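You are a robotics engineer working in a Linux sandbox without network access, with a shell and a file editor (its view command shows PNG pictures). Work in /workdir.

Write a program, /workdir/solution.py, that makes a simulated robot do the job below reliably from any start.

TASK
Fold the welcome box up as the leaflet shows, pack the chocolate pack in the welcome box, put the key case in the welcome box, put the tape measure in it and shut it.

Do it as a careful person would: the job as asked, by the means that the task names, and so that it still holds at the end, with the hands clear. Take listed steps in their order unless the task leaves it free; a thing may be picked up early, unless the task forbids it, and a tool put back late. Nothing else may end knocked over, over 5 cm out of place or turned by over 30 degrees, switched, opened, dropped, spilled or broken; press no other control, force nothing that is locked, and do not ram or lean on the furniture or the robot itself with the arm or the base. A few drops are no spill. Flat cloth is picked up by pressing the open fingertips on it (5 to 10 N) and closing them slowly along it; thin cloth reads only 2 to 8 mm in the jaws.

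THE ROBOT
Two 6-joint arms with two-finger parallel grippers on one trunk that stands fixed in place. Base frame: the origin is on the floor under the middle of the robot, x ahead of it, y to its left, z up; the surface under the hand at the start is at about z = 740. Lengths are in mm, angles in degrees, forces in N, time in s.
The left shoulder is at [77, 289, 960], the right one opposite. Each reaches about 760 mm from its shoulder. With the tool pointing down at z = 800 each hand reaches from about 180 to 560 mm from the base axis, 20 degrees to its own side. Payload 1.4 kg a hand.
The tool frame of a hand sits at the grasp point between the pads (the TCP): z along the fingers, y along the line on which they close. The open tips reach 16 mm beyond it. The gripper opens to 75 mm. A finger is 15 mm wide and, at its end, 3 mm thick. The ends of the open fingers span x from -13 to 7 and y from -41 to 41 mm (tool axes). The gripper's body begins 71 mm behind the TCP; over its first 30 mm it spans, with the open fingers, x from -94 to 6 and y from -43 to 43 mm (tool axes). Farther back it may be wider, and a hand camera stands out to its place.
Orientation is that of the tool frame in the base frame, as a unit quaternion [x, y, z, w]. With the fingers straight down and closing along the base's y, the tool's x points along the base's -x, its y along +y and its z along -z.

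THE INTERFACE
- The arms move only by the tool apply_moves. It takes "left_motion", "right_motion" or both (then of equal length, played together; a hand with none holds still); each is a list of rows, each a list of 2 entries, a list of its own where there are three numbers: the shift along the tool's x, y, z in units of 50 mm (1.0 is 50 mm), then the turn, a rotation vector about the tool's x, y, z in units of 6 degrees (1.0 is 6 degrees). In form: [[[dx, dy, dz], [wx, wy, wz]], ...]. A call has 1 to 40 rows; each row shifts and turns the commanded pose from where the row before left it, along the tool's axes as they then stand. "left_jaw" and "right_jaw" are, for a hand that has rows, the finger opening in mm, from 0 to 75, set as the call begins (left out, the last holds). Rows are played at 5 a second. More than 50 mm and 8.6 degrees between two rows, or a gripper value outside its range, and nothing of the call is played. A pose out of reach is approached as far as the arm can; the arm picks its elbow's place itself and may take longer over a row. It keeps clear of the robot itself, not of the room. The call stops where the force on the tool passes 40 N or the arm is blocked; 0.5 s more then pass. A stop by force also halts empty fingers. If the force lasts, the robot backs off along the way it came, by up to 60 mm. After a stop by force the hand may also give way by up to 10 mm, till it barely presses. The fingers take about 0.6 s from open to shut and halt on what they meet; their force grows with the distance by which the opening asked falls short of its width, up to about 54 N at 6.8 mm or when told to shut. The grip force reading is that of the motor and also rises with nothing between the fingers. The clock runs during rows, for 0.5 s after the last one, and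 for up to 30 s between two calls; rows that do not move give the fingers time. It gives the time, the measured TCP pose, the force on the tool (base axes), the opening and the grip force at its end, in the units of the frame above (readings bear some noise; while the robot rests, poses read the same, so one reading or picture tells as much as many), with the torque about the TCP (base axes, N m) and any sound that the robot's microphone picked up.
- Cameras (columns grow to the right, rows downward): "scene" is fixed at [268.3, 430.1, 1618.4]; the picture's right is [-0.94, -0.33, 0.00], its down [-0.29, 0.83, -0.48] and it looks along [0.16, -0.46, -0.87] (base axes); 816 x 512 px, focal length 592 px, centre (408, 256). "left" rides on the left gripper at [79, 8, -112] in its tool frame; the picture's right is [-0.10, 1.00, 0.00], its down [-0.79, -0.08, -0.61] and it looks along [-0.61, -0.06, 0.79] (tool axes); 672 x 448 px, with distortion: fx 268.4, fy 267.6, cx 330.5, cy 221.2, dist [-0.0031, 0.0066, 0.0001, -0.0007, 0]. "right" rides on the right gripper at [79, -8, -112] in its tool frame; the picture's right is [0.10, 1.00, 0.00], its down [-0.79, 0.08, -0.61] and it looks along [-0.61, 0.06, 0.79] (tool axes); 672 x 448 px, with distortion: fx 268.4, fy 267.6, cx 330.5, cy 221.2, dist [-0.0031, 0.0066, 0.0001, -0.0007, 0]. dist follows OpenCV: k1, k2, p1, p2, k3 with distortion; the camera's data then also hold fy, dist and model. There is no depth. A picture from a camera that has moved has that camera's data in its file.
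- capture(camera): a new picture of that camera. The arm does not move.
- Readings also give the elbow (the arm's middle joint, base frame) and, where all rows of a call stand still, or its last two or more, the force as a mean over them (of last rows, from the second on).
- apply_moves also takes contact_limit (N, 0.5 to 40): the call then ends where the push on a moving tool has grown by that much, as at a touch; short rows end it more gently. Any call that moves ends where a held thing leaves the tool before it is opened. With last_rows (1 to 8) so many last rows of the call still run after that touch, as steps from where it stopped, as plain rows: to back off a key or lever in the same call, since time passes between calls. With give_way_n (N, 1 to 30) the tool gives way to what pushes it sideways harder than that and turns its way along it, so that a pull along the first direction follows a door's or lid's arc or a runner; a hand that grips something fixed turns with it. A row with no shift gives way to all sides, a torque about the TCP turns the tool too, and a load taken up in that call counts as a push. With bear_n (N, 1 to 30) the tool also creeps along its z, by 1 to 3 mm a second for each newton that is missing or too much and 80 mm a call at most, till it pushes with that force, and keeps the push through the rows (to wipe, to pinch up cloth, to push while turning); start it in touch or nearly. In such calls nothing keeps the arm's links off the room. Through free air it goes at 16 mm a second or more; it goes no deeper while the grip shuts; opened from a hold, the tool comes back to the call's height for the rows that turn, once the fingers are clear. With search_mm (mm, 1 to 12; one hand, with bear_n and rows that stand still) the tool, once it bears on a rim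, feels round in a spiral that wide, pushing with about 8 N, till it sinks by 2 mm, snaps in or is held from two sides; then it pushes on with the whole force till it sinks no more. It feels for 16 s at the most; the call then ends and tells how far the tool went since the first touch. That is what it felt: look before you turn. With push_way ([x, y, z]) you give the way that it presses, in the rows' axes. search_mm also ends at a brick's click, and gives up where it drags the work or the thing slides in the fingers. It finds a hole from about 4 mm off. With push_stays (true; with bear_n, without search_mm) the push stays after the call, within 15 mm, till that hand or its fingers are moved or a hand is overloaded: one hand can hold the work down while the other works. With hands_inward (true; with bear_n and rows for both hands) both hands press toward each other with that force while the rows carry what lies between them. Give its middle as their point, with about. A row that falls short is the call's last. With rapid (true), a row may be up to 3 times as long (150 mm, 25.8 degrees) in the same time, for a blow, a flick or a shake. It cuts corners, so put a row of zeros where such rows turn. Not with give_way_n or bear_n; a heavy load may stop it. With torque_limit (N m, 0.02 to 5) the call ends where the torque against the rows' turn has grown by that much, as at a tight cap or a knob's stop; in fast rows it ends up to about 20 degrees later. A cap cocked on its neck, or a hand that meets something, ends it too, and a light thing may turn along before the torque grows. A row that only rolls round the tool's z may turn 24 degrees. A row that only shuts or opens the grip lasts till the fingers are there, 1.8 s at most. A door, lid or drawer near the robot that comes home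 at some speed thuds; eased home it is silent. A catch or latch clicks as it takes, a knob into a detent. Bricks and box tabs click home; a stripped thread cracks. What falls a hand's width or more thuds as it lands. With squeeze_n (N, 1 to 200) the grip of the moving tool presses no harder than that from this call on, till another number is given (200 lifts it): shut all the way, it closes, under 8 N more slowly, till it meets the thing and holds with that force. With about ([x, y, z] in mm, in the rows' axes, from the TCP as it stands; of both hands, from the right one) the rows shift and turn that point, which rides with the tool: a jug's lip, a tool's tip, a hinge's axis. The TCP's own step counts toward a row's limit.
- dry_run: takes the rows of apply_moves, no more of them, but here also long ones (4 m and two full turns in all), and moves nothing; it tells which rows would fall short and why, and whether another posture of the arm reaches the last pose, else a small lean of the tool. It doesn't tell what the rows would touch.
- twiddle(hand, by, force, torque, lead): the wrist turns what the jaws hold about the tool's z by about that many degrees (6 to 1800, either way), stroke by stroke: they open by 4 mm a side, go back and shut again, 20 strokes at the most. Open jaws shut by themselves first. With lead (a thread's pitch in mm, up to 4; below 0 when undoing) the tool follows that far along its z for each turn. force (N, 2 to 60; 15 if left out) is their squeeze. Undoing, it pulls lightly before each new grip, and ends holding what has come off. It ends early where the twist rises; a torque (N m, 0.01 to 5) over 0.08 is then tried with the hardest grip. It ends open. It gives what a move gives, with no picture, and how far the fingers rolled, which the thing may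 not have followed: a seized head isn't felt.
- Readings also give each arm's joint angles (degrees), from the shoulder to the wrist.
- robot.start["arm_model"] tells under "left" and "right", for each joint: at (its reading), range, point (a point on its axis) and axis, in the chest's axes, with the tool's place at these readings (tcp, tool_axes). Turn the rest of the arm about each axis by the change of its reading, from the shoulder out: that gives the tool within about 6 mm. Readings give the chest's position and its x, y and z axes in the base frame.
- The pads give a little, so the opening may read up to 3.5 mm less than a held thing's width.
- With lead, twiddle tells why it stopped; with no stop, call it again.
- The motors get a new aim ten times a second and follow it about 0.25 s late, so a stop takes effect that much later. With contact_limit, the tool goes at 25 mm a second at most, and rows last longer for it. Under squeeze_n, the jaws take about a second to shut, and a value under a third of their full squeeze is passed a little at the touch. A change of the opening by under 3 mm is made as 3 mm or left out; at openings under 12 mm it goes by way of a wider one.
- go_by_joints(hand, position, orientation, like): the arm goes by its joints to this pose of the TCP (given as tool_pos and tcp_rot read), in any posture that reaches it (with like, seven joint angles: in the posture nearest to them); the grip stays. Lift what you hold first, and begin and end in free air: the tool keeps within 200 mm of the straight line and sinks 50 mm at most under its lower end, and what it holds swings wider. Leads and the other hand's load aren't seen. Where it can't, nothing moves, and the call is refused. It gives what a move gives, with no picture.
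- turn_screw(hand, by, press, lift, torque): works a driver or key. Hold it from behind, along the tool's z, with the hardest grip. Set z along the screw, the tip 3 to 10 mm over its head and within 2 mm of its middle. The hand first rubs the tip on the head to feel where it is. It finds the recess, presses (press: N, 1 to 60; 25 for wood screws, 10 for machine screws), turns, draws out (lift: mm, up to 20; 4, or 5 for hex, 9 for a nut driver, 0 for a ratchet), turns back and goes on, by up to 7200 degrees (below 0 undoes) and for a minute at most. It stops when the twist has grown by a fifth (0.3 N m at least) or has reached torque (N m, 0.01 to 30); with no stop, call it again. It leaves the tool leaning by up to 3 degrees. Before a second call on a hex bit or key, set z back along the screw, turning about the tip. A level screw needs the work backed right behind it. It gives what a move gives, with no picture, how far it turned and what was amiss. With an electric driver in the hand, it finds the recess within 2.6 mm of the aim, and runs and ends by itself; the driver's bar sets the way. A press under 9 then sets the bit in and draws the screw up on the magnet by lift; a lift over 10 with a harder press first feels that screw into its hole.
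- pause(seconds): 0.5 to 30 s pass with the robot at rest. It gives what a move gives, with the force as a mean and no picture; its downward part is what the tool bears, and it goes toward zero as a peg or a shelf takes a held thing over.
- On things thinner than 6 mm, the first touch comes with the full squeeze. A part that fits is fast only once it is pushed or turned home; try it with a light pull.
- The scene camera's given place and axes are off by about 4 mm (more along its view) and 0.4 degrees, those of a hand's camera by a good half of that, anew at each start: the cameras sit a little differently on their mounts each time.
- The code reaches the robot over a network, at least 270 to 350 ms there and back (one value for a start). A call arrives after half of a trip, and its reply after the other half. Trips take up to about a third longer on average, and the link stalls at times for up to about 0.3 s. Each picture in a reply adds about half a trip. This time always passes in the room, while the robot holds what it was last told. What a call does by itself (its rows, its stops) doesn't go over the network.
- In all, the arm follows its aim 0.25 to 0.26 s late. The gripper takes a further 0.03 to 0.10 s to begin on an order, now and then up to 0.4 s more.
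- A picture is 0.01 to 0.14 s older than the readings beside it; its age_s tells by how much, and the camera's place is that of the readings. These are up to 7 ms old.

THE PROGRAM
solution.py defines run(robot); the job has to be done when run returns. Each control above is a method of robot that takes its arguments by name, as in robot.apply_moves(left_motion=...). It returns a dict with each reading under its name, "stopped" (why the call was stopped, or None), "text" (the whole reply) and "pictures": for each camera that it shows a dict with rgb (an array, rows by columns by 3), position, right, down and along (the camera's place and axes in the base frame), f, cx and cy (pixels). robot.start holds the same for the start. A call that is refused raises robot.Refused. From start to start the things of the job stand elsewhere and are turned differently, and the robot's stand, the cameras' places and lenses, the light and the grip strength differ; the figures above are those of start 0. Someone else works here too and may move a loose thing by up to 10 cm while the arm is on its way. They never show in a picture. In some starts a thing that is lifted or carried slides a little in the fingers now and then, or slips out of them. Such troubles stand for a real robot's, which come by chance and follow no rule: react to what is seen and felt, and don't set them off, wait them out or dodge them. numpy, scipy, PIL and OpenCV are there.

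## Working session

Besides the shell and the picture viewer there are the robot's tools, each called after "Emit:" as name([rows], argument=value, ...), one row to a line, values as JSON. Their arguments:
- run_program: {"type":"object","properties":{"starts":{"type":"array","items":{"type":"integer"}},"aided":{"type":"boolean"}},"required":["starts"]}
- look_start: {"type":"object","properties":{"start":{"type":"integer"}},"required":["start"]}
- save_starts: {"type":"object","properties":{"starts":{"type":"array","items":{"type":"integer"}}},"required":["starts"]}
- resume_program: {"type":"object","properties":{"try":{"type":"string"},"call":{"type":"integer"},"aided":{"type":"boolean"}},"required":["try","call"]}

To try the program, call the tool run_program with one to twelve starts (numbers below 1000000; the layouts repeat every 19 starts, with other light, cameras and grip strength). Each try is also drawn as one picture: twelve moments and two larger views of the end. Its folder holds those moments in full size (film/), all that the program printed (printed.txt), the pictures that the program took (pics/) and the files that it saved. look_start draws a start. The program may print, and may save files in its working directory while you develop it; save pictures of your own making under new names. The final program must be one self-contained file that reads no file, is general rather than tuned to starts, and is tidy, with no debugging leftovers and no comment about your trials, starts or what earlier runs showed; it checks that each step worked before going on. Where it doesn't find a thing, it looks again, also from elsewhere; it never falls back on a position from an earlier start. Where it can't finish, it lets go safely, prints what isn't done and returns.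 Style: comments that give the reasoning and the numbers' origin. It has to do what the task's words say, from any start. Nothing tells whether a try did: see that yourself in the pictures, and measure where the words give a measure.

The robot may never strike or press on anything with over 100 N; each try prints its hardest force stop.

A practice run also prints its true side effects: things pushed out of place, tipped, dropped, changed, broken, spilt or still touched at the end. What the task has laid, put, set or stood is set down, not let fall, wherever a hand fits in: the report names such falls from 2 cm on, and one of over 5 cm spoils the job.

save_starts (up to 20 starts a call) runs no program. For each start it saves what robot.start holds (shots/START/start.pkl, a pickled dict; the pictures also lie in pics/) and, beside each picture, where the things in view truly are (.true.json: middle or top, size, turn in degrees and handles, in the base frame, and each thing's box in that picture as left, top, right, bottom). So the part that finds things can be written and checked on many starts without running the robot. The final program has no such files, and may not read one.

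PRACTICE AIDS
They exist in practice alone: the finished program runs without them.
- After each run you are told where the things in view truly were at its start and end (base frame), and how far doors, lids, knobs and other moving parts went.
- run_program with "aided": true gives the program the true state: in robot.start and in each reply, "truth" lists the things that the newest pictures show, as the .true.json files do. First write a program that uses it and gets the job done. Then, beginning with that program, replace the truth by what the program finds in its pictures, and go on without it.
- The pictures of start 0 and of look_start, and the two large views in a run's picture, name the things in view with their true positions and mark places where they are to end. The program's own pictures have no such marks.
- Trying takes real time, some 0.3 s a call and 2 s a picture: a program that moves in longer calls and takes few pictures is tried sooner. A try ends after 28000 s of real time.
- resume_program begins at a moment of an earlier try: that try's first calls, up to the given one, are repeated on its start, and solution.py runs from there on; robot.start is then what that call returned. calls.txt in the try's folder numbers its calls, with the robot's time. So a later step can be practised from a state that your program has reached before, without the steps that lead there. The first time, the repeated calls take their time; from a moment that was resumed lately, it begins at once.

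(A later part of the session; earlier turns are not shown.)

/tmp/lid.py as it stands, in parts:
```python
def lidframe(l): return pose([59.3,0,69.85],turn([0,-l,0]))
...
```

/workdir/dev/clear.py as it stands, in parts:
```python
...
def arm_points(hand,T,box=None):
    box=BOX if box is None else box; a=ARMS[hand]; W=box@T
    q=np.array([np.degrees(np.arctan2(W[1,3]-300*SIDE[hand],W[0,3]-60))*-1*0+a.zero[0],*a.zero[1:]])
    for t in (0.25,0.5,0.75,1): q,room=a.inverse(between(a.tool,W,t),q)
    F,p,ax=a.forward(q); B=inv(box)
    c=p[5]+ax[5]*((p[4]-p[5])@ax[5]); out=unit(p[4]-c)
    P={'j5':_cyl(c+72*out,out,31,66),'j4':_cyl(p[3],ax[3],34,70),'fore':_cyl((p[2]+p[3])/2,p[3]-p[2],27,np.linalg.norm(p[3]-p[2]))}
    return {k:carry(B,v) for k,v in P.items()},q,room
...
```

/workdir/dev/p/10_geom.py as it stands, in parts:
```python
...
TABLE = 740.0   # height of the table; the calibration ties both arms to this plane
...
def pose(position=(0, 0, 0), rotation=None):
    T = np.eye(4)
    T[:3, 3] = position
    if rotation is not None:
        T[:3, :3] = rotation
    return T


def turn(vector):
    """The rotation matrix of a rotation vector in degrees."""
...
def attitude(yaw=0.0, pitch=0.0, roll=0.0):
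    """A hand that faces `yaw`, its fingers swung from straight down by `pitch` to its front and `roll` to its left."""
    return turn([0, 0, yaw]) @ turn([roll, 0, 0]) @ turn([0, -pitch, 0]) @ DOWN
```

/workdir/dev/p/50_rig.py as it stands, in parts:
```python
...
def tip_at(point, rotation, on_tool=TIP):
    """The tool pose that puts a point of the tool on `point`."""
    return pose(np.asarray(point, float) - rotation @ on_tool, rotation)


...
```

```bash
cd /workdir; cat dev/p/40_vision* dev/p/60_survey* dev/p/70_slide* dev/p/75_across*
```

```text
# ---------------------------------------------------------------- pictures

# The hand cameras' nominal mounts in the tool frame (shift and rotation vector, from the pictures' data).
CAMERA_MOUNT = {"left": small([79.3, 7.9, -112.7, -28.43, -31.38, 91.74]),
                "right": small([79.6, -7.7, -111.9, -30.55, -27.76, 81.08])}
# Straight stretches of an open finger's outline as its own camera sees it (tool frame; mean fit over 38 pictures).
FINGER_OUTLINE = [((5.2, 40.5, 15.8), (5.2, 45.4, -10.6)), ((5.2, 45.2, -10.6), (5.2, 60.6, -47.2)),
                  ((-9.2, 37.5, 11.8), (-32.1, 37.5, -22.2)), ((5.2, 38.0, 15.1), (5.2, 40.0, 15.1))]


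class Picture:
    """A picture with its lens. Points go in and out in the camera's frame (x right, y down, z along)."""

    def __init__(self, name, data):
        self.name = name
        self.rgb = cv2.GaussianBlur(np.asarray(data["rgb"], np.float32), (0, 0), 0.7)
        axes = Rotation.from_matrix(np.c_[data["right"], data["down"], data["along"]]).as_matrix()
        self.given = pose(data["position"], axes)
        self.focal = np.array([data["f"], data.get("fy", data["f"])])
        self.centre = np.array([data["cx"], data["cy"]]) - 0.5     # to the middles of the pixels
        self.lens = data.get("dist", [0] * 5)
        self.bright = self.rgb.sum(2) + 30
        self.tint = self.rgb[..., 2] - self.rgb[..., 0]            # blue less red: high on the card, low on the table
        self.blue = self.tint / self.bright

    def _distort(self, xy):
        k1, k2, p1, p2, _ = self.lens
        x, y = xy[..., 0], xy[..., 1]
        r2 = np.minimum(x * x + y * y, 4)
        radial = 1 + k1 * r2 + k2 * r2 * r2
        return np.stack([x * radial + 2 * p1 * x * y + p2 * (r2 + 2 * x * x),
                         y * radial + p1 * (r2 + 2 * y * y) + 2 * p2 * x * y], -1)

    def pixels(self, points):
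        return self.centre + self.focal * self._distort(points[..., :2] / np.maximum(points[..., 2:], 1e-3))

    def rays(self, pixels):
        seen = (np.asarray(pixels, float) - self.centre) / self.focal
        xy = seen
        for _ in range(4):
            xy = xy + seen - self._distort(xy)
        return np.concatenate([xy, np.ones_like(xy[..., :1])], -1)

    def sample(self, layer, pixels):
        pixels = np.clip(pixels, -9, 9999).astype(np.float32)
        return cv2.remap(layer, pixels[..., 0], pixels[..., 1], cv2.INTER_LINEAR, borderValue=(np.nan,) * 3)

    def from_above(self, camera, layer, height, xs, ys):
        """A layer of the picture drawn on the level plane at `height`, one row for each x and one column for each y."""
        grid = np.stack(np.broadcast_arrays(xs[:, None], ys[None, :], height), -1)
        return self.sample(layer, self.pixels(carry(inv(camera), grid)))


def find_card_edges(picture, at, across, reach):
    """Along each line through `at`, the offset in pixels of the sharpest step from blue card to table, or NaN."""
    offsets = np.arange(-reach - 4, reach + 4.1, 0.5)
    lines = at[:, None] + offsets[None, :, None] * across[:, None]
    tint, blue, bright = (picture.sample(layer, lines) for layer in (picture.tint, picture.blue, picture.bright))
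    fits = (blue[:, 2:-14] > 0.12) & (blue[:, 16:] < 0.03) & (bright[:, 16:] > 1.1 * bright[:, 2:-14])
    step = np.nan_to_num(np.where(fits, tint[:, 7:-9] - tint[:, 9:-7], 0))
    best, rows = step.argmax(1), np.arange(len(step))
    k = np.clip(best, 1, step.shape[1] - 2)
    before, peak, after = step[rows, k - 1], step[rows, k], step[rows, k + 1]
    fine = np.clip((before - after) / (2 * (before - 2 * peak + after) - 1e-9), -0.5, 0.5)
    return np.where((peak > 5) & (best == k), offsets[8:-8][k] + 0.5 * fine, np.nan)


def fit_flat_edges(picture, predicted, prior, points, outward):
    """Fit the camera's pose in the box's frame to edge points of the card.

    Gives the change from the predicted pose, its covariance and the number of points that fit."""
    whiten = np.linalg.inv(np.linalg.cholesky(prior))
    along = np.cross([0, 0, 1], outward)
    change, cov = np.zeros(6), prior

    def pixels(change, places):
        return picture.pixels(carry(inv(predicted @ small(change)), places))

    doubt = np.sqrt(np.diag(prior)[:3].max()) + 5 * np.sqrt(np.diag(prior)[3:].max())
    for reach in [r for r in (45, 25, 12) if r < 4 * doubt + 9] + [6, 3, 3]:
        at = pixels(change, points)
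        tangent = pixels(change, points + along) - at
        across = tangent[:, ::-1] * [1, -1] / (np.linalg.norm(tangent, axis=1, keepdims=True) + 1e-9)
        across *= np.sign(((pixels(change, points + outward) - at) * across).sum(1))[:, None]
        found = find_card_edges(picture, at, across, reach)
        good = np.isfinite(found)
        if good.sum() < 12:
            return np.zeros(6), prior, 0
        goal = (at * across).sum(1)[good] + found[good]

        def misses(change):
            return (pixels(change, points[good]) * across[good]).sum(1) - goal

        # Iteratively reweighted least squares; neighbouring points err alike, so each counts as 1.2 px of noise.
        for _ in range(5):
            miss = misses(change)
            J = np.stack([misses(change + 0.01 * e) - miss for e in np.eye(6)], 1) / 0.01
            weight = 1 / (1 + (miss / max(0.5, reach / 4, 1.5 * np.median(abs(miss)))) ** 2) / max(1.2, reach / 3) ** 2
            cov = np.linalg.inv(J.T @ (weight[:, None] * J) + whiten.T @ whiten)
            change = change - cov @ (J.T @ (weight * miss) + whiten.T @ whiten @ change)
    return change, cov, int((abs(misses(change)) < 1.0).sum())


def find_blank(picture, camera):
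    """The flat blank's place (x, y, yaw) in a scene picture, by matching its shape at every turn, and the match's worth."""
    cell = 4.0
    xs, ys = np.arange(-250, 1100, cell), np.arange(-800, 800, cell)
    blue = picture.from_above(camera, picture.blue, TABLE + CARD, xs, ys)
    bright = picture.from_above(camera, picture.bright, TABLE + CARD, xs, ys)
    # Card counts for, bare table against; the grey arms and what is out of view say nothing.
    evidence = np.where(blue > 0.15, 1.0, np.where((blue < -0.025) & (bright > 150), -1.0, 0.0)).astype(np.float32)
    half = 86
    best = (-np.inf, None)
    for yaw in range(-180, 180, 3):
        shape = np.zeros((2 * half + 1,) * 2, np.uint8)
        for _, _, _, line in PANELS.values():
            corners = np.array([p[:2] for p in line]) @ turn([0, 0, yaw])[:2, :2].T
            cv2.fillPoly(shape, [np.round(corners[:, ::-1] / cell + half).astype(np.int32)], 1)
        rim = cv2.dilate(shape, np.ones((9, 9))) - shape
        score = cv2.matchTemplate(evidence, shape.astype(np.float32) - rim, cv2.TM_CCORR) / shape.sum()
        row, column = np.unravel_index(score.argmax(), score.shape)
        if score[row, column] > best[0]:
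            best = (score[row, column], np.array([xs[row + half], ys[column + half], yaw], float))
    return best[1], best[0]


# ---------------------------------------------------------------- finding the blank and calibrating on it

PARK = {h: tip_at([270, 400 * SIDE[h], 930], attitude(-20 * SIDE[h])) for h in HANDS}


def view_of(target, rotation, height):
    """The tool pose from which the hand's camera sees `target` above the fingers, the tips `height` over the table."""
    line = rotation @ unit([-0.33, 0, 0.95])
    lens = rotation @ (np.array([79.0, 0, -112]) - TIP)
    rise = TABLE + height + lens[2] - target[2]
    return tip_at(np.asarray(target) + line * rise / line[2] - lens, rotation)


def calibrate(rig, hand):
    """Picture the blank from postures like those of the work, to learn this arm's hidden errors."""
    side = SIDE[hand]
    views = [((30, 20), 170, -45, 0, 0), ((20, 60), 110, -10, 0, -30), ((0, 60), 90, -95, 5, 0), ((-40, -40), 80, -60, 10, 25),
             ((60, -60), 90, -40, 25, -20), ((80, 80), 70, -20, 25, 0), ((-30, 130), 60, -70, -10, -15), ((0, 130), 70, 15, 5, -40)]
    for number, ((u, v), height, yaw, pitch, roll) in enumerate(views):
        target = carry(rig.belief.box(), [u, side * v, 0])
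        for extra in (0, 10, 20, 30):
            T = view_of(target, attitude(side * yaw, pitch + extra, side * roll), height)
            if rig.reach(hand, [between(rig.goal[hand], T, t) for t in (0.3, 0.6, 1)]) > 5:
                break
        else:
            continue
        rig.move({hand: T}, 160, jaws={hand: 0 if number else 75}, wait=2)
        picture = rig.look(hand)
        if number == 0:
            shift = fit_fingers(picture)
            log(hand, 'camera shift', shift)
            if shift is not None:
                rig.camera[hand] = pose(shift) @ CAMERA_MOUNT[hand]
        count = rig.sight_blank(picture)
        log(hand, number, extra, count, rig.last_fit, rig.belief.mean[-3:])
    rig.move({hand: PARK[hand]}, 180)


def survey(rig):
    rig.move(dict(PARK), 180)
    picture = rig.look("scene")
    place, worth = find_blank(picture, picture.given)
    rig.belief.box_moved(0, 0, place)
    log(place, worth, rig.sight_blank(picture), rig.belief.mean[-3:])
    for hand in HANDS:
        calibrate(rig, hand)


# ---------------------------------------------------------------- sliding the blank about

def place_of(B):
    return np.array([B[0, 3], B[1, 3], np.degrees(np.arctan2(B[1, 0], B[0, 0]))])


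def box_at(place):
    return pose([place[0], place[1], TABLE], turn([0, 0, place[2]]))


def resting(point, rotation, opening=0.0):
    """The tool pose whose lowest fingertip corner is at the height of `point`, the tips' middle right above it."""
    T = tip_at(point, rotation)
    T[2, 3] += 5.5 * abs(rotation[2, 0]) + (3 + opening / 2) * abs(rotation[2, 1])
    return T


def needed_pitch(hand, point):
    """Straight down, a hand reaches 480 mm from its shoulder; leaning gains 4 mm a degree. This keeps 50 mm in hand."""
    return max(0.0, (np.hypot(point[0] - 60, point[1] - 300 * SIDE[hand]) - 430) / 4)


def swing_blank(rig, goal):
    """Turn and shift the flat blank between two fingertips that stand in opposite corners of its outline."""
    start = place_of(rig.belief.box())
    way = np.sign(goal[2] - start[2])
    near = "left" if way > 0 else "right"

    def hands(place, inward, height):
        poses = {}
        for hand in HANDS:
            corner = np.array([way * (65.0 - 0.4 * inward), 159.0 - inward, 0]) * SIDE[hand]
            point = carry(box_at(place), corner + [0, 0, height])
            poses[hand] = resting(point, attitude(-60 * way if hand == near else 0, needed_pitch(hand, point)))
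        return poses

    def through(*stations):
        return {h: [s[h] for s in stations] for h in HANDS}

    rig.move(through(hands(start, -12, 60), hands(start, -12, 8)), 160, jaws=dict.fromkeys(HANDS, 0))
    rig.move(through(hands(start, -12, -2), hands(start, 8, -2)), 40)
    state(rig,'in')
    rig.move(through(*[hands(start + t * (goal - start), 8, -2) for t in np.linspace(0, 1, 13)[1:]]), 90)
    tips = {h: carry(rig.where(h), TIP) for h in HANDS}
    line = tips["left"] - tips["right"]
    place = np.r_[(tips["left"] + tips["right"])[:2] / 2, np.degrees(np.arctan2(line[1], line[0]) - np.arctan2(159, way * 65))]
    rig.belief.box_moved(4, 2, place)
    state(rig,'there')
    rig.move(through(hands(place, -10, 0), hands(place, -10, 50)), 100)


# ---------------------------------------------------------------- folding about a crease that lies on the table

class Across:
    """The upright plane across a crease. w runs outward on the side of `hand`, z up; the jaws close within the plane."""

    def __init__(self, rig, hand, outward, along=0.0):
        box = rig.belief.box()
        self.hand, self.side = hand, SIDE[hand]
        self.out = box[:3, :3] @ np.array([*outward, 0.0])
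        self.origin = box[:3, 3] + along * np.cross(self.out, UP) * self.side
        self.yaw = np.degrees(np.arctan2(self.out[1], self.out[0])) - 90 * self.side

    def at(self, w, z, elevation, pitch=0.0, outer=0.0):
        """The hand comes in from outside at `elevation`; the point `outer` mm toward its outer finger is at (w, z)."""
        return tip_at(self.origin + self.force(w, z), attitude(self.yaw, pitch, self.side * (elevation - 90)),
                      TIP + [0, self.side * outer, 0])

    def force(self, w, z):
        return w * self.out + z * UP

    def arc(self, hinge, stations, moment, pitch=0.0, pull=0.0, behind=4.0):
        """Poses and pushes that swing a panel through stations of (angle, radius, elevation), the tips `behind` it."""
        poses, pushes = [], []
        for first, last in zip(stations, stations[1:]):
            count = int(np.ceil(max(abs(last[0] - first[0]) / 8, abs(last[1] - first[1]) / 40, 1)))
            for angle, radius, elevation in np.linspace(first, last, count + 1)[1:]:
                c, s = cosd(angle), sind(angle)
                poses.append(self.at(hinge + radius * c + behind * s, CARD / 2 + radius * s - behind * c, elevation, pitch))
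                press = moment * min(1, angle / 18) / radius
                pushes.append(self.force(pull * c - press * s, pull * s + press * c))
        return poses, pushes


def lift_edge(rig, plane, hinge, length, thrust, pitch, top, hold):
    """Bend a flat flap up by `top` degrees, so that it keeps a gap for a finger.

    One finger stands on the table and thrusts against the flap's cut edge; friction then lifts the edge with it."""
    hand, half = plane.hand, 17.0
    edge = hinge + length
    rig.move({hand: [plane.at(edge + 11, 80, 84, pitch, half), plane.at(edge + 11, 8, 84, pitch, half)]}, 160, jaws={hand: 2 * half})
    rig.settle(hand)
    rig.move({hand: [plane.at(edge + 8, -1, 82, pitch, half), plane.at(edge - 3, -1, 82, pitch, half)]}, 30)
    rig.move({hand: plane.at(edge, 0, 82, pitch, half)}, push={hand: plane.force(-thrust, -0.5)})
    state(rig, 'thrust', [hand])  # dev
    angles = np.linspace(0, top, 6)[1:]
    lift = 300 / length * np.minimum(1, angles / 16)      # an unbroken crease takes about 300 N mm
    rig.move({hand: [plane.at(hinge + (length - a / 10) * cosd(a), length * sind(a), 82 - a / 2, pitch, half) for a in angles]}, 50,
             push={hand: [plane.force(-thrust * cosd(a) - f * sind(a), f * cosd(a) - thrust * sind(a)) for a, f in zip(angles, lift)]})
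    state(rig, 'lifted', [hand])  # dev
    rig.wait(hold)
    rig.move({hand: plane.at(edge + 16, length * sind(top), 65, pitch, half)}, 80, push={hand: np.zeros(3)})
    state(rig, 'let go', [hand])  # dev


def pinch_edge(rig, plane, hinge, length, pitch):
    """Scoop up a flap whose edge stands off the table; gives the angle and radius at which it is held, or None."""
    hand, half, edge = plane.hand, 27.0, hinge + length
    rig.move({hand: [plane.at(edge + 22, 25, 45, pitch, half + 3), plane.at(edge + 14, 2, 40, pitch, half + 3)]}, 120, jaws={hand: 2 * half})
    rig.move({hand: [plane.at(edge - 14, 2, 38, pitch, half + 3), plane.at(edge - 16, 12, 35, pitch, half + 3)]}, 70)
    state(rig, 'under', [hand])  # dev
    radius = length - 22
    angle = np.degrees(np.arcsin(33 / radius))
    rig.move({hand: plane.at(hinge + radius * cosd(angle), 33, 33, pitch)}, 40, jaws={hand: 0}, wait=4)
    state(rig, 'pinch %.1f' % rig.width(hand), [hand])  # dev
    return (angle, radius) if rig.width(hand) > 1.0 else None
```

```bash
cd /workdir; cat dev/e23.py; cat dev/dbg.py dev/dry.py dev/clear.py
```

```text
def arc(pl, hinge, stations, moment, pitch=0, pull=0, d=4.0):
    """stations: (angle, radius, elevation)"""
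    out=[];fs=[]
    for s0,s1 in zip(stations,stations[1:]):
        n=int(np.ceil(max(abs(s1[0]-s0[0])/8,abs(s1[1]-s0[1])/40)))
        for t,r,e in np.linspace(s0,s1,n+1)[1:]:
            out.append(pl.at(hinge+r*cosd(t)+d*sind(t),1.35+r*sind(t)-d*cosd(t),e,pitch))
            F=moment*min(1,t/18)/r
            fs.append(pl.force(-F*sind(t)+pull*cosd(t),F*cosd(t)+pull*sind(t)))
    return out,fs
def inbox(rig,hand,point,yaw=0,pitch=0,e=90,on=TIP):
    """left-hand coordinates, mirrored for the right"""
    s=SIDE[hand]
    return rig.belief.box()@tip_at([point[0],s*point[1],point[2]],attitude(s*yaw,pitch,s*(e-90)),on*np.array([1,s,1]))
def vecbox(rig,hand,v): return rig.belief.box()[:3,:3]@(np.array(v,float)*[1,SIDE[hand],1])
def ear_tip(wall,ang,eps,r,hz,off=5):
    s=1 if wall=='back' else -1
    P=panel_poses({wall:ang,'left %s ear'%wall:eps})['left %s ear'%wall]
    return carry(P,[s*(59.3+hz),100+r,CARD/2-off]),P[:3,2]
def holder(rig,H,z,v=25):
    s=SIDE[H]
    return rig.belief.box()@tip_at([5,s*v,z],turn([0,-12,0])@attitude(-90*s,20))
def sync(rig):
    if not rig.robot.truth: return dict(front=80,back=75,lid=12)
    if not any(t['name']=='welcome box' for t in rig.robot.truth): rig.robot.capture(camera='scene')
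    rig.belief.mean[-3:]=place_of(true_box(rig))+[-1,-5,0]
    ANG.update(true_angles(rig)); return ANG
ANG={}
def face(o,phi,r,off=3):
    P=panel_poses({'left outer':o,'left top':phi/2,'left inner':phi/2})['left inner']
    return carry(P,[0,179.2+r,CARD/2-off])[1:],P[1:3,2]
def side_wall(rig,A):
    H=OTHER[A]; a=Across(rig,A,(0,SIDE[A]))
    rig.move({A:[a.at(250,100,84),a.at(258,10,84,outer=23)],H:[holder(rig,H,110,150),holder(rig,H,100,45)]},160,jaws={A:40,H:0})
    rig.move({H:holder(rig,H,12,45)},160); rig.settle(A,H)
    rig.move({H:holder(rig,H,3,45),A:a.at(256,-1,84,outer=23)},40); rig.move({},push={H:[0,0,-18]}); state(rig,'hold'); sync(rig); a=Across(rig,A,(0,SIDE[A]))
    P=7
    rig.move({A:a.at(243,-1,84,outer=20)},30)
    rig.move({A:a.at(245.5,0,84,outer=20)},push={A:a.force(-P,-0.5),H:a.force(P/2,-18)}); state(rig,'pre')
    V=lambda t:min(1.3,t/18)
    for ts in ((4,8,12,16),(20,24,28)):
        rig.move({A:[a.at(103+(142.5-t/10)*cosd(t),142.5*sind(t),84-t/2,outer=20) for t in ts]},60,push={A:[a.force(-P*cosd(t)-V(t)*sind(t),-P*sind(t)+V(t)*cosd(t)) for t in ts]}); state(rig,'t%d'%ts[-1],[A])
    rig.move({A:[a.at(262,66,60,outer=20),a.at(275,30,45,10,outer=23)]},120,push={A:[np.zeros(3)]*2,H:[a.force(0,-18)]*2}); state(rig,'rel',[A])
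    rig.move({A:a.at(262,5,32,10)},100,jaws={A:0})
    rig.move({A:a.at(228,5,32,10)},80); state(rig,'under',[A])
    def st(o,phi,e,w,p=20): return a.at(*face(o,phi,52)[0],e,p,-w/2)
    def fo(o,phi,F): return a.force(*face(o,phi,52)[1]*F)
    for S in ([(5,15,32,0,12),(20,20,32,0,15),(35,22,36,0),(50,22,40,0)],):
        rig.move({A:[st(*s) for s in S]},100,push={A:[fo(s[0],s[1],1.2) for s in S]}); state(rig,str(S[-1]),[A])
    rig.move({A:st(65,22,42,70)},60,jaws={A:70},wait=2); state(rig,'open',[A])
    for S,F in (([(80,24,50,70),(88,30,50,70)],1.5),([(87,45,52,70),(86,60,55,70)],3),([(86,75,62,70)],3)):
        rig.move({A:[st(*s) for s in S]},80,push={A:[fo(s[0],s[1],F) for s in S]}); state(rig,str(S[-1]),[A])
    snap(rig,'half','scene',A)
    rig.move({},push={H:np.zeros(3)})
    rig.move({H:[holder(rig,H,20,45),holder(rig,H,100,50),holder(rig,H,120,170)]},160); state(rig,'out',[A])
    checkpoint(rig,'half'+A[0])
    for s in ((87,90,70,66),(88,105,80,62),(89,120,88,56),(90,135,90,47),(90,150,90,36),(90,165,90,23),(90,180,90,10)):
        rig.move({A:st(*s)},60,push={A:a.force(0,-2.5)},jaws={A:s[3]}); state(rig,str(s)+' w%.1f'%rig.width(A),[A])
    snap(rig,'in','scene',A)
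    rig.move({},jaws={A:0},wait=4); state(rig,'shut w%.1f'%rig.width(A),[A])
    rig.move({},jaws={A:30},push={A:np.zeros(3)},wait=4); state(rig,'open',[A])
    rig.move({A:a.at(100,110,90,20)},100); snap(rig,'done','scene',A)
    checkpoint(rig,'side'+A[0])
def lidframe(l): return pose([59.3,0,69.85],turn([0,-l,0]))
def onlid(rig,hand,l,point,yaw,pitch,e=90):
    s=SIDE[hand]
    return rig.belief.box()@lidframe(l)@tip_at([point[0],s*point[1],point[2]],attitude(s*yaw,pitch,s*(e-90)))
def tuckpoint(l,t,r,off=4):
    P=lidframe(l)@pose([0,0,113.7],turn([0,-t,0]))
    return carry(P,[off,0,r]),-P[:3,0]
def run(robot):
    rig=restore(robot); A,H='left','right'
    rig.move({H:[rig.eased(H,inbox(rig,H,(-30,60,230),0,30)),inbox(rig,H,(-90,160,170),-40,30)]},150); l=sync(rig)['lid']
    def fw(z): return inbox(rig,H,(-59.3,45,z),-90,25)
    def tp(ll,t,v=62,r=30,p=45):
        return rig.belief.box()@lidframe(ll)@pose([0,0,113.7],turn([0,-t,0]))@tip_at([0,v,r],attitude(-90,p))
    rig.move({H:rig.way(H,fw(100))+[fw(50)],A:rig.way(A,tp(l,2,125,75))+[tp(l,2)]},140,jaws={H:30,A:50})
    rig.move({},jaws={H:0,A:0},wait=4); state(rig,'pinch %.1f %.1f'%(rig.width('left'),rig.width('right')))
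    for S in (((12,20),(10,40),(8,60)),((5,80),(3,100))):
        rig.move({A:[tp(*s) for s in S]},100); state(rig,str(S[-1]))
    rig.wait(8); snap(rig,'tuck','scene')
    rig.move({A:[tp(6,80),tp(8,62)]},140); rig.move({},jaws={A:30,H:24},wait=2)
    rig.move({A:tp(8,62,125,75),H:fw(110)},120); state(rig,'rel'); sync(rig)
    checkpoint(rig,'t60')
    def tk(ll,t,p,r=45,off=4):
        P=tuckpoint(ll,t,r,off)[0]; return inbox(rig,A,(P[0],-15,P[2]),-15,p)
    def fo(ll,t,F): return vecbox(rig,A,tuckpoint(ll,t,0)[1]*F)
    def back(u,v,z): return inbox(rig,H,(u,v,z),-115,40)
    rig.move({H:rig.way(H,back(70,190,110)),A:rig.way(A,rig.eased(A,tk(8,60,30,off=45)))},160,jaws={A:0,H:0}); state(rig,'above')
    S=((8,60,30,0),(20,64,30,1),(33,67,30,1.2),(45,70,35,1.5))
    rig.move({A:[tk(*s[:3]) for s in S]},70,push={A:[fo(s[0],s[1],s[3]) for s in S]}); state(rig,str(S[-1]))
    rig.move({H:[back(80,120,70),back(78,25,55),back(64,20,55)]},120); state(rig,'stop')
    for S in (((46,80,42,2),(47,92,50,3)),((48,108,58,4),),((56,108,60,4),),((62,108,62,4),),((68,106,62,4),)):
        rig.move({A:[tk(*s[:3]) for s in S]},50,push={A:[fo(s[0],s[1],s[3]) for s in S],H:vecbox(rig,H,(-2,0,0))}); state(rig,str(S[-1]))
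    snap(rig,'entry','scene',A)
    rig.move({},push={A:np.zeros(3),H:np.zeros(3)})
    rig.move({A:[inbox(rig,A,(-85,-15,100),-15,55)],H:back(80,25,70)},80); state(rig,'rel')
    checkpoint(rig,'entry')
    def top(ll,off=4):
        P=carry(lidframe(ll),[off,0,100]); return inbox(rig,A,(P[0],0,P[2]),-15,20)
    rig.move({A:[inbox(rig,A,(-90,0,160),-15,30),top(55,15)],H:back(80,170,110)},140)
    rig.move({A:[top(70),top(80),top(90)]},60); state(rig,'down')
    rig.move({},push={A:[0,0,-10]}); state(rig,'press'); rig.wait(10)
    rig.move({},push={A:np.zeros(3)}); rig.move({A:top(90,60)},60); state(rig,'off'); rig.wait(10); snap(rig,'end','scene',A)


import pickle, base64, time, traceback
np.set_printoptions(precision=1, suppress=True, linewidth=200)
_LOG = open('log.txt', 'w')
def log(*a):
    print(*a, file=_LOG); _LOG.flush()
class Counting:
    def __init__(s, robot, n=0):
        s._r, s.n, s.start, s.Refused, s.truth, s.calls = robot, n, robot.start, robot.Refused, robot.start.get('truth'), []
    def __getattr__(s, name):
        f = getattr(s._r, name)
        def call(**kw):
            s.n += 1
            r = f(**kw)
            s.truth = r.get('truth') or s.truth
            if r.get('stopped'): log('   #%d STOPPED' % s.n, r['stopped'])
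            ex = [l for l in r['text'].split('\n') if not l.startswith(('time_s', 'left_', 'right_', 'left joints', 'right joints', 'chest', 'taken', 'truth', 'stopped', 'stops so far'))]
            if ex and name != 'capture': log('   #%d' % s.n, ex)
            return r
        return call
_ABB = {'front wall': 'F', 'back wall': 'B', 'lid': 'lid', 'tuck flap': 'tuck'}
for _s in ('left', 'right'):
    for _a, _b in (('front ear', 'fe'), ('back ear', 'be'), ('outer wall', 'o'), ('wall top', 't'), ('inner wall', 'i'), ('lid wing', 'w')): _ABB[_s + ' ' + _a] = _s[0].upper() + _b
def truth(rig):
    tr = rig.robot.truth or []
    d = {_ABB[t['name'][12:]]: round(t['now']) for t in tr if 'now' in t}
    b = [t for t in tr if t['name'] == 'welcome box']
    return ' '.join('%s=%d' % (k, d[k]) for k in _ABB.values() if k in d and d[k] != 0) + (' box %d,%d,%d y%d t%d' % (*b[0]['centre'], b[0]['yaw'] + 90, b[0].get('tilt', 0)) if b else '')
def vec(v, n=0): return '(' + ','.join('%.*f' % (n, x) for x in v).replace('-0,', '0,') + ')'
def state(rig, label='', hands=HANDS):
    B = inv(rig.belief.box()); s = ''
    for h in hands:
        w = carry(B @ rig.where(h), TIP); g = carry(B @ rig.goal[h], TIP)
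        s += ' %s %s d%s F%s' % (h[0].upper(), vec(w), vec(w - g), vec(B[:3, :3] @ rig.load(h), 1))
    log('#%d %s%s | %s' % (rig.robot.n, label, s, truth(rig)))
def snap(rig, label, *cams):
    for c in cams or ('scene',):
        r = rig.robot.capture(camera=c)['pictures'][c]
        cv2.imwrite('s%03d_%s_%s.png' % (rig.robot.n, label, c[0]), r['rgb'][..., ::-1])
    state(rig, label)
def checkpoint(rig, name, extra=None):
    d = {k: v for k, v in rig.__dict__.items() if k not in ('robot', 'reply', 'arms', 'belief')}
    d['reply'] = {k: v for k, v in rig.reply.items() if k not in ('pictures', 'truth')}
    pickle.dump(dict(d=d, arms={h: a.__dict__ for h, a in rig.arms.items()}, belief=rig.belief.__dict__, n=rig.robot.n, extra=extra), open('ck_%s.pkl' % name, 'wb'))
    log('== checkpoint', name, 'call', rig.robot.n, 't', rig.reply['time_s'])
def restore(robot):
    c = pickle.loads(base64.b64decode(CKPT)); rig = Rig.__new__(Rig); rig.__dict__.update(c['d'])
    rig.robot = Counting(robot, c['n']); rig.arms = {}
    for h, a in c['arms'].items():
        rig.arms[h] = Arm.__new__(Arm); rig.arms[h].__dict__.update(a)
    rig.belief = Belief(); rig.belief.__dict__.update(c['belief']); rig.extra = c['extra']
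    if not hasattr(rig, 'clicks'): rig.clicks, rig.astray = 0, True
    if not hasattr(rig, 'push'): rig.push = {h: np.zeros(3) for h in HANDS}
    return rig
def true_angles(rig):
    return {t['name'][12:].replace(' wall', '').replace(' flap', '').replace('wall top', 'top').replace('lid wing', 'wing'): t['now'] for t in rig.robot.truth if 'now' in t}
def true_box(rig):
    b = [t for t in rig.robot.truth if t['name'] == 'welcome box'][0]
    return pose([*b['centre'][:2], TABLE], turn([0, 0, b['yaw'] + 90]))
"""Run solution.py against a perfect fake robot: only checks reach and code errors."""
import sys, os, runpy, numpy as np
os.chdir('/tmp'); g=runpy.run_path('/workdir/solution.py'); G=g['run'].__globals__
Rig=G['Rig']
class R:
    class Refused(Exception): pass
    def pause(s,**k): return dict(text="")
    def capture(s,**k): return dict(text="")
    start={'truth':[]}
low=[]
def send(self,rows,jaws,holding=False,**options):
    self.robot.n+=1
    for h in rows:
        T=self.arms[h].forward(self.wanted[h])[0]
        self.reply=dict(self.reply); self.reply[h+'_tool_pos']=T[:3,3]; self.reply[h+'_tcp_rot']=G['Rotation'].from_matrix(T[:3,:3]).as_quat()
        q=np.zeros(7); q[G['JOINTS']]=self.wanted[h]; self.reply[h+'_joint angles']=q
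        self.command[h]=rows[h][-1]
        if h in jaws: self.reply[h+'_grip_width']=max(2.0,jaws[h])
    return True
Rig._play=send; Rig.wait=lambda s,t:None; Rig.take_over=Rig.rest
row=Rig._aim
def _row(self,hand,q):
    a=self.arms[hand]; c=q+self.lead[hand]+a.giving(q)@self.push[hand]; m=np.minimum(c-a.limits[:,0],a.limits[:,1]-c)
    if m.min()<5: low.append((self.robot.n+1,hand,int(m.argmin()),round(float(m.min()),1)))
    return row(self,hand,q)
Rig._aim=_row
Rig.look=lambda s,c:None; Rig.sight_blank=lambda s,*a:0
G['fine']=lambda *a:None; G['snap']=lambda rig,l,*c:None; G['state']=lambda *a,**k:None; G['checkpoint']=lambda *a,**k:None
try: G['run'](R())
except G['GiveUp'] as e:
    import traceback; print('GIVEUP',e, [(f.lineno,f.line[:90]) for f in traceback.extract_tb(e.__traceback__) if f.name!='move'][1:])
d={}
for n,h,j,m in low: d[n,h,j]=min(m,d.get((n,h,j),9))
print('dry ok; tight joints:',d)
"""Offline clearance between a hand and the box's panels."""
import numpy as np, glob, pickle, cv2
_g={}
exec(''.join(open(f).read() for f in sorted(glob.glob('/workdir/dev/p/*.py'))),_g); globals().update(_g)
def _box(x0,x1,y0,y1,z0,z1,s=5):
    g=np.stack(np.meshgrid(*[np.linspace(a,b,max(2,int((b-a)/s)+1)) for a,b in ((x0,x1),(y0,y1),(z0,z1))],indexing='ij'),-1)
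    m=np.ones(g.shape[:3],bool); m[1:-1,1:-1,1:-1]=False
    return g[m]
def _cyl(c,axis,r,h):
    axis=unit(axis); a=unit(np.cross(axis,[0.3,0.5,0.7])); b=np.cross(axis,a)
    return np.array([np.array(c)+axis*t+rr*(a*cosd(k)+b*sind(k)) for t in np.linspace(-h/2,h/2,int(h/7)+2) for k in range(0,360,12) for rr in ((r,r*.66,r*.33) if abs(t)==h/2 else (r,))])
def hand_points(hand,opening=0):
    P={'tip':[],'finger':[]}
    for d in np.arange(0,80,3.):
        th=np.interp(d,[0,26,62,80],[3,7.8,23,25]); x0=-6-d*0.727
        for s in (1,-1):
            pts=[[x,s*(opening/2+y),15.3-d] for x in np.linspace(x0,5,int((5-x0)/4)+2) for y in (0,th)]+[[x,s*(opening/2+y),15.3-d] for x in (x0,5) for y in np.linspace(0,th,int(th/4)+2)]
            P['tip' if d<14 else 'finger']+=pts
    w=max(43,opening/2+25)
    P['plate']=_box(-94,6,-w,w,-101,-65)
    P['motor']=_cyl([-44,0,-150],[0,0,1],34,100)
    c=np.array([90,8*SIDE[hand],-124.])
    P['camera']=c+_box(-14,14,-14,14,-14,14)
    P['stalk']=np.vstack([_cyl((c+[-20,0,-140])/2*[1,0,1]+[0,c[1],0],c*[1,0,1]-[-20,0,-140],6,100)])
    return {k:np.array(v,float) for k,v in P.items()}
def _poly_dist(p,line):
    a=np.array([l[:2] for l in line],float); b=np.roll(a,-1,0); e=b-a
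    t=np.clip(((p[:,None]-a)*e).sum(2)/(e*e).sum(1),0,1)
    d=np.linalg.norm(p[:,None]-a-t[...,None]*e,axis=2).min(1)
    cross=((a[:,1]>p[:,None,1])!=(b[:,1]>p[:,None,1]))&(p[:,None,0]<a[:,0]+(p[:,None,1]-a[:,1])*e[:,0]/(e[:,1]+1e-12))
    return np.where(cross.sum(1)%2==1,0,d)
_H={}
_st=pickle.load(open('/workdir/shots/2/start.pkl','rb'))
ARMS={h:Arm(_st['arm_model'][h],pose(_st['chest position'])) for h in HANDS}
BOX=pose([400,0,TABLE])
def arm_points(hand,T,box=None):
    box=BOX if box is None else box; a=ARMS[hand]; W=box@T
    q=np.array([np.degrees(np.arctan2(W[1,3]-300*SIDE[hand],W[0,3]-60))*-1*0+a.zero[0],*a.zero[1:]])
    for t in (0.25,0.5,0.75,1): q,room=a.inverse(between(a.tool,W,t),q)
    F,p,ax=a.forward(q); B=inv(box)
    c=p[5]+ax[5]*((p[4]-p[5])@ax[5]); out=unit(p[4]-c)
    P={'j5':_cyl(c+72*out,out,31,66),'j4':_cyl(p[3],ax[3],34,70),'fore':_cyl((p[2]+p[3])/2,p[3]-p[2],27,np.linalg.norm(p[3]-p[2]))}
    return {k:carry(B,v) for k,v in P.items()},q,room
def clearance(hand,T,angles,opening=0,limit=12,box=None):
    """T: tool pose in the box's frame. Gives {(part,panel): mm} below limit."""
    if (hand,opening) not in _H: _H[hand,opening]=hand_points(hand,opening)
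    out={}; poses=panel_poses(angles)
    parts,q,room=arm_points(hand,T,box)
    if room<6: out['joints',str(np.round(q))]=room
    for part,w in {**{k:carry(T,v) for k,v in _H[hand,opening].items()},**parts}.items():
        if w[:,2].min()<limit and part!='tip': out[part,'table']=round(w[:,2].min())
        for name,P in poses.items():
            if name=='floor' and part=='tip': continue
            l=carry(inv(P),w); h=abs(l[:,2]-CARD/2); near=h<limit+2
            if not near.any(): continue
            d=np.hypot(np.maximum(h[near]-CARD/2,0),_poly_dist(l[near,:2],PANELS[name][3])).min()
            if d<limit: out[part,name]=round(d)
    return out
def show(label,c,skip=()):
    print(label,' '.join('%s/%s=%d'%(a,b.replace('left ','L').replace('right ','R'),d) for (a,b),d in c.items() if (a,b) not in skip and a not in skip))
def hand_gap(Tl,Tr,ol=0,orr=0,box=None):
    from scipy.spatial import cKDTree
    a,b=[np.vstack([carry(T,np.vstack(list(hand_points(h,o).values())))]+list(arm_points(h,T,box)[0].values())) for h,T,o in (('left',Tl,ol),('right',Tr,orr))]
    return round(cKDTree(a).query(b)[0].min())
```

```bash
cd /workdir; ls runs/047_start2 runs/047_start2/pics | head -80; ls start0/pics pics; cat /tmp/lid.py; tail -30 runs/047_start2/log.txt | cut -c1-250
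```

```text
runs/047_start2:
calls.txt
ck_clamp.pkl
ck_ph1.pkl
ck_tuck.pkl
film
film.png
log.txt
pics
printed.txt
s343_rel_s.png
s352_clamped_s.png
s361_tuck_s.png
s365_out_s.png
solution.py

runs/047_start2/pics:
398_scene.json
398_scene.png
408_scene.json
408_scene.png
417_scene.json
417_scene.png
426_scene.json
426_scene.png
430_scene.json
430_scene.png
pics:

start0/pics:
000_left.json
000_left.png
000_right.json
000_right.png
000_scene.json
000_scene.png
def lidframe(l): return pose([59.3,0,69.85],turn([0,-l,0]))
def onlid(rig,hand,l,point,yaw,pitch,e=90):
    s=SIDE[hand]
    return rig.belief.box()@lidframe(l)@tip_at([point[0],s*point[1],point[2]],attitude(s*yaw,pitch,s*(e-90)))
def tuckpoint(l,t,r,off=4):
    P=lidframe(l)@pose([0,0,113.7],turn([0,-t,0]))
    return carry(P,[off,0,r]),-P[:3,0]
#336 pinch 2.2 2.0 L (70,110,113) d(-3,-3,-0) F(0.4,0.1,-1.3) R (70,-111,114) d(-3,1,1) F(0.3,0.2,-1.1) | B=89 lid=-20 Lo=90 Lt=90 Li=90 Lw=23 Rbe=90 Ro=90 Rt=83 Ri=96 Rw=24 box 402,9,742 y12 t0
#337 th L (54,90,117) d(-2,0,-2) F(-1.0,0.0,1.9) R (55,-90,116) d(-1,0,-3) F(-0.3,-0.1,-2.1) | B=90 lid=-21 Lo=90 Lt=90 Li=90 Lw=96 Rbe=90 Ro=90 Rt=83 Ri=96 Rw=99 box 399,8,741 y13 t0
#338 up L (27,90,106) d(-1,1,-2) F(-0.1,-0.2,-1.7) R (25,-89,104) d(-2,1,-4) F(-0.5,-0.5,-2.9) | B=91 lid=14 Lo=90 Lt=90 Li=90 Lw=96 Rbe=90 Ro=90 Rt=83 Ri=96 Rw=98 box 398,8,741 y12 t0
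#339 held L (26,90,106) d(-1,0,-2) F(0.2,-0.1,-1.9) R (26,-89,103) d(-2,0,-4) F(-1.6,-0.6,-2.3) | B=91 lid=14 Lo=90 Lt=90 Li=90 Lw=96 Rbe=90 Ro=90 Rt=83 Ri=96 Rw=98 box 398,8,741 y12 t0
#343 rel L (-12,140,133) d(1,1,0) F(-5.7,3.4,4.4) R (-15,-140,131) d(-2,-2,-2) F(7.2,3.9,-5.0) | F=89 lid=2 Lo=90 Lt=90 Li=90 Lw=54 Rbe=90 Ro=90 Rt=83 Ri=96 Rw=56 box 399,8,741 y12 t0
== checkpoint ph1 call 343 t 673.8
#344 side L (53,138,133) d(0,0,-1) F(-0.2,0.6,0.6) R (53,-140,132) d(-1,-1,-1) F(-0.6,0.2,0.3) | lid=2 tuck=-1 Lo=90 Lt=90 Li=90 Lw=54 Rbe=90 Ro=90 Rt=83 Ri=96 Rw=56 box 399,8,741 y12 t0
#345 v-10 L (50,106,132) d(2,2,-1) F(-0.1,-0.7,0.0) R (47,-108,131) d(0,-4,-2) F(-0.6,0.9,-0.1) | lid=2 tuck=-1 Lo=90 Lt=90 Li=90 Lw=66 Rbe=90 Ro=90 Rt=83 Ri=96 Rw=63 box 399,8,741 y12 t0
#346 v12 L (42,88,128) d(-1,5,-5) F(-0.1,-1.3,-0.0) R (43,-89,131) d(-1,-7,-3) F(-0.1,1.9,-0.7) | lid=1 tuck=-1 Lo=90 Lt=90 Li=90 Lw=96 Rbe=90 Ro=90 Rt=83 Ri=96 Rw=92 box 399,7,741 y12 t0
#347 v32 L (39,67,129) d(-1,6,-5) F(0.1,-2.1,-0.7) R (40,-69,129) d(-1,-8,-4) F(0.3,1.9,0.2) | lid=-1 Lo=90 Lt=90 Li=90 Lw=122 Rbe=90 Ro=90 Rt=83 Ri=96 Rw=121 box 400,7,742 y12 t0
#348 w36 36.1 0.7 L (40,66,129) d(-1,6,-4) F(0.1,-1.8,-0.4) R (40,-68,128) d(0,-8,-5) F(-0.0,1.9,-0.1) | lid=1 Lo=90 Lt=90 Li=90 Lw=131 Rbe=90 Ro=90 Rt=83 Ri=96 Rw=129 box 399,6,741 y12 t0
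#349 w28 26.3 0.9 L (43,65,129) d(-2,5,-4) F(0.2,-0.9,1.0) R (43,-68,129) d(-1,-8,-5) F(0.7,2.1,-0.1) | B=91 lid=1 Lo=90 Lt=90 Li=90 Lw=141 Rbe=90 Ro=90 Rt=83 Ri=96 Rw=140 box 397,5,741 y12 t0
#350 w22 20.2 1.0 L (46,65,129) d(-2,4,-4) F(0.4,-1.3,0.1) R (46,-68,129) d(-2,-8,-5) F(0.6,1.9,0.3) | B=91 Lo=90 Lt=90 Li=90 Lw=149 Rbe=90 Ro=90 Rt=83 Ri=96 Rw=147 box 396,5,742 y12 t0
#352 clamped L (33,64,127) d(0,4,-2) F(0.4,-1.8,-1.1) R (34,-68,127) d(1,-7,-2) F(0.8,2.6,-1.2) | lid=12 Lo=90 Lt=90 Li=90 Lw=150 Rbe=90 Ro=90 Rt=83 Ri=96 Rw=149 box 396,5,742 y12 t0
#353 held L (33,64,126) d(0,4,-3) F(0.6,-2.1,-1.5) R (34,-68,126) d(1,-7,-3) F(0.7,2.5,-1.2) | lid=12 Lo=90 Lt=90 Li=90 Lw=150 Rbe=90 Ro=90 Rt=83 Ri=96 Rw=149 box 396,5,742 y12 t0
== checkpoint clamp call 353 t 696.9
#355 out L (33,64,126) d(0,3,-2) F(0.5,-1.8,-1.2) R (22,-154,125) d(0,-1,-1) F(0.8,0.6,-0.3) | lid=12 Lo=90 Lt=90 Li=90 Lw=150 Rbe=90 Ro=90 Rt=83 Ri=96 Rw=89 box 396,4,742 y12 t0
#356 behind L (33,64,127) d(0,3,-2) F(0.5,-1.8,-1.3) R (34,-13,226) d(-1,-3,-2) F(0.2,0.5,0.0) | F=90 B=91 lid=12 Lo=90 Lt=90 Li=90 Lw=150 Rt=83 Ri=96 Rw=89 box 397,4,742 y12 t0
#357 t45 L (28,61,126) d(-5,0,-3) F(0.5,0.3,0.6) R (-12,-16,204) d(-2,-6,-1) F(-1.6,1.1,-4.0) | F=90 B=91 lid=21 tuck=2 Lo=90 Lt=90 Li=90 Lw=154 Rt=83 Ri=96 Rw=89 box 388,0,743 y0 t2
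#358 t90 L (28,62,125) d(-5,2,-4) F(0.2,0.3,0.5) R (-2,-16,174) d(14,-6,3) F(-1.0,1.1,-3.7) | F=90 B=91 lid=22 tuck=4 Lo=90 Lt=90 Li=90 Lw=154 Rt=83 Ri=96 Rw=89 box 380,1,742 y-3 t0
#359 t105 L (28,62,125) d(-5,2,-4) F(0.0,0.7,1.2) R (5,-15,164) d(18,-5,5) F(-1.0,0.6,-2.8) | F=90 B=91 lid=22 tuck=4 Lo=90 Lt=90 Li=90 Lw=153 Rt=83 Ri=96 Rw=89 box 379,0,741 y-4 t0
#361 tuck L (28,62,125) d(-5,2,-4) F(0.1,0.6,1.1) R (5,-15,164) d(17,-5,5) F(-1.1,0.6,-2.8) | F=90 B=91 lid=22 tuck=4 Lo=90 Lt=90 Li=90 Lw=153 Rt=83 Ri=96 Rw=89 box 379,0,741 y-4 t0
#362 rel L (29,61,127) d(-4,0,-2) F(0.1,0.5,0.1) R (0,-11,215) d(2,-1,2) F(-0.4,0.0,-0.1) | F=90 B=91 lid=14 tuck=2 Lo=90 Lt=90 Li=90 Lw=150 Rt=83 Ri=96 Rw=88 box 370,-3,742 y-5 t0
#365 out L (21,153,126) d(-1,1,-0) F(-0.0,0.2,0.5) R (0,-10,215) d(2,0,1) F(-0.4,-0.0,0.0) | F=90 B=91 lid=14 tuck=2 Lo=90 Lt=90 Li=90 Lw=91 Rt=83 Ri=96 Rw=88 box 370,-4,741 y-5 t0
== checkpoint tuck call 365 t 724.9
```

View /workdir/start0/pics/000_scene.png

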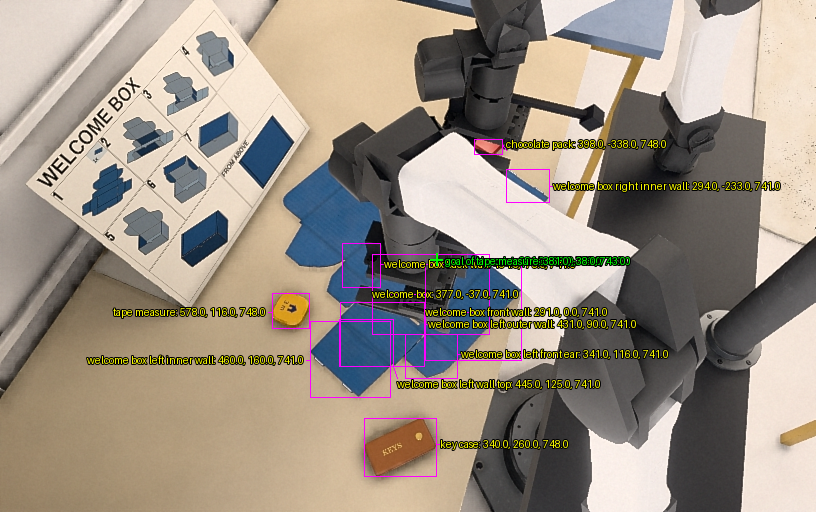

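```bash
cd /workdir; cat > /tmp/s1.py <<'EOF'
import sys; sys.path.insert(0,'/workdir/dev')
from clear import *
exec(open('/tmp/lid.py').read())
np.set_printoptions(precision=0,suppress=True,linewidth=200)
def tp(ll,t,v=62,r=30,p=45): return lidframe(ll)@pose([0,0,113.7],turn([0,-t,0]))@tip_at([0,v,r],attitude(-90,p))
for x in (370,410):
  for yaw in (0,):
    B=pose([x,0,TABLE],turn([0,0,yaw]))
    for p,v in ((0,40),(20,50),(45,62),(65,62)):
        for l in (10,-10,-30):
            s=''
            for t in (0,30,60,80,100,120,140):
                _,q,room=arm_points('left',tp(l,t,v,30,p),B); s+=' %d:%d(%d)'%(t,room,q[3])
            print(x,yaw,'p',p,'l',l,s)
EOF
python3 /tmp/s1.py
```

```text
370 0 p 0 l 10  0:11(76) 30:51(36) 60:30(-17) 80:0(-87) 100:-51(-139) 120:-66(-154) 140:-69(39)
370 0 p 0 l -10  0:-99(111) 30:23(64) 60:50(19) 80:35(-22) 100:3(-84) 120:-43(-131) 140:-58(-146)
370 0 p 0 l -30  0:-99(115) 30:-99(101) 60:39(48) 80:52(14) 100:39(-27) 120:4(-83) 140:-36(-124)
370 0 p 20 l 10  0:32(55) 30:52(14) 60:25(-42) 80:-12(-100) 100:-52(-140) 120:-66(-154) 140:-68(-156)
370 0 p 20 l -10  0:-99(105) 30:43(44) 60:47(-2) 80:30(-43) 100:-7(-95) 120:-44(-132) 140:-59(-147)
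370 0 p 20 l -30  0:-99(122) 30:3(84) 60:58(28) 80:52(-5) 100:35(-47) 120:-6(-94) 140:-39(-127)
370 0 p 45 l 10  0:51(35) 30:36(-4) 60:11(-60) 80:-24(-112) 100:-56(-144) 120:-67(-155) 140:-114(202)
370 0 p 45 l -10  0:17(70) 30:54(25) 60:34(-19) 80:19(-58) 100:-16(-104) 120:-47(-135) 140:-59(-147)
370 0 p 45 l -30  0:-99(98) 30:30(57) 60:51(10) 80:39(-22) 100:25(-60) 120:-13(-101) 140:-40(-128)
370 0 p 65 l 10  0:29(16) 30:31(-21) 60:12(-70) 80:-22(-110) 100:-47(-135) 120:-124(212) 140:-119(207)
370 0 p 65 l -10  0:23(48) 30:31(7) 60:32(-33) 80:21(-66) 100:-13(-101) 120:-38(-126) 140:-133(221)
370 0 p 65 l -30  0:-99(99) 30:25(37) 60:32(-4) 80:36(-34) 100:21(-66) 120:-9(-97) 140:-32(-120)
410 0 p 0 l 10  0:5(82) 30:53(34) 60:35(-22) 80:3(-84) 100:-42(-130) 120:-58(-146) 140:-70(47)
410 0 p 0 l -10  0:-99(117) 30:18(69) 60:52(17) 80:39(-24) 100:7(-80) 120:-34(-122) 140:-50(-138)
410 0 p 0 l -30  0:-99(116) 30:-99(106) 60:36(51) 80:55(15) 100:43(-27) 120:9(-78) 140:-28(-116)
410 0 p 20 l 10  0:28(59) 30:58(14) 60:30(-43) 80:-7(-95) 100:-44(-132) 120:-59(-147) 140:-61(-149)
410 0 p 20 l -10  0:-99(98) 30:40(47) 60:53(-2) 80:36(-43) 100:-2(-90) 120:-37(-125) 140:-52(-140)
410 0 p 20 l -30  0:-99(103) 30:-99(101) 60:55(30) 80:51(-4) 100:41(-45) 120:-1(-89) 140:-32(-120)
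410 0 p 45 l 10  0:48(39) 30:44(-3) 60:19(-58) 80:-16(-104) 100:-46(-134) 120:-59(-147) 140:-121(209)
410 0 p 45 l -10  0:5(82) 30:52(28) 60:42(-18) 80:27(-56) 100:-9(-97) 120:-38(-126) 140:-51(-139)
410 0 p 45 l -30  0:-99(105) 30:20(67) 60:49(13) 80:44(-19) 100:31(-56) 120:-6(-94) 140:-32(-120)
410 0 p 65 l 10  0:28(21) 30:36(-18) 60:21(-66) 80:-13(-101) 100:-38(-126) 120:-133(221) 140:-127(215)
410 0 p 65 l -10  0:23(56) 30:30(12) 60:36(-30) 80:25(-62) 100:-5(-93) 120:-29(-117) 140:-141(229)
410 0 p 65 l -30  0:-99(100) 30:25(46) 60:31(0) 80:35(-29) 100:27(-60) 120:-2(-90) 140:-24(-112)
```

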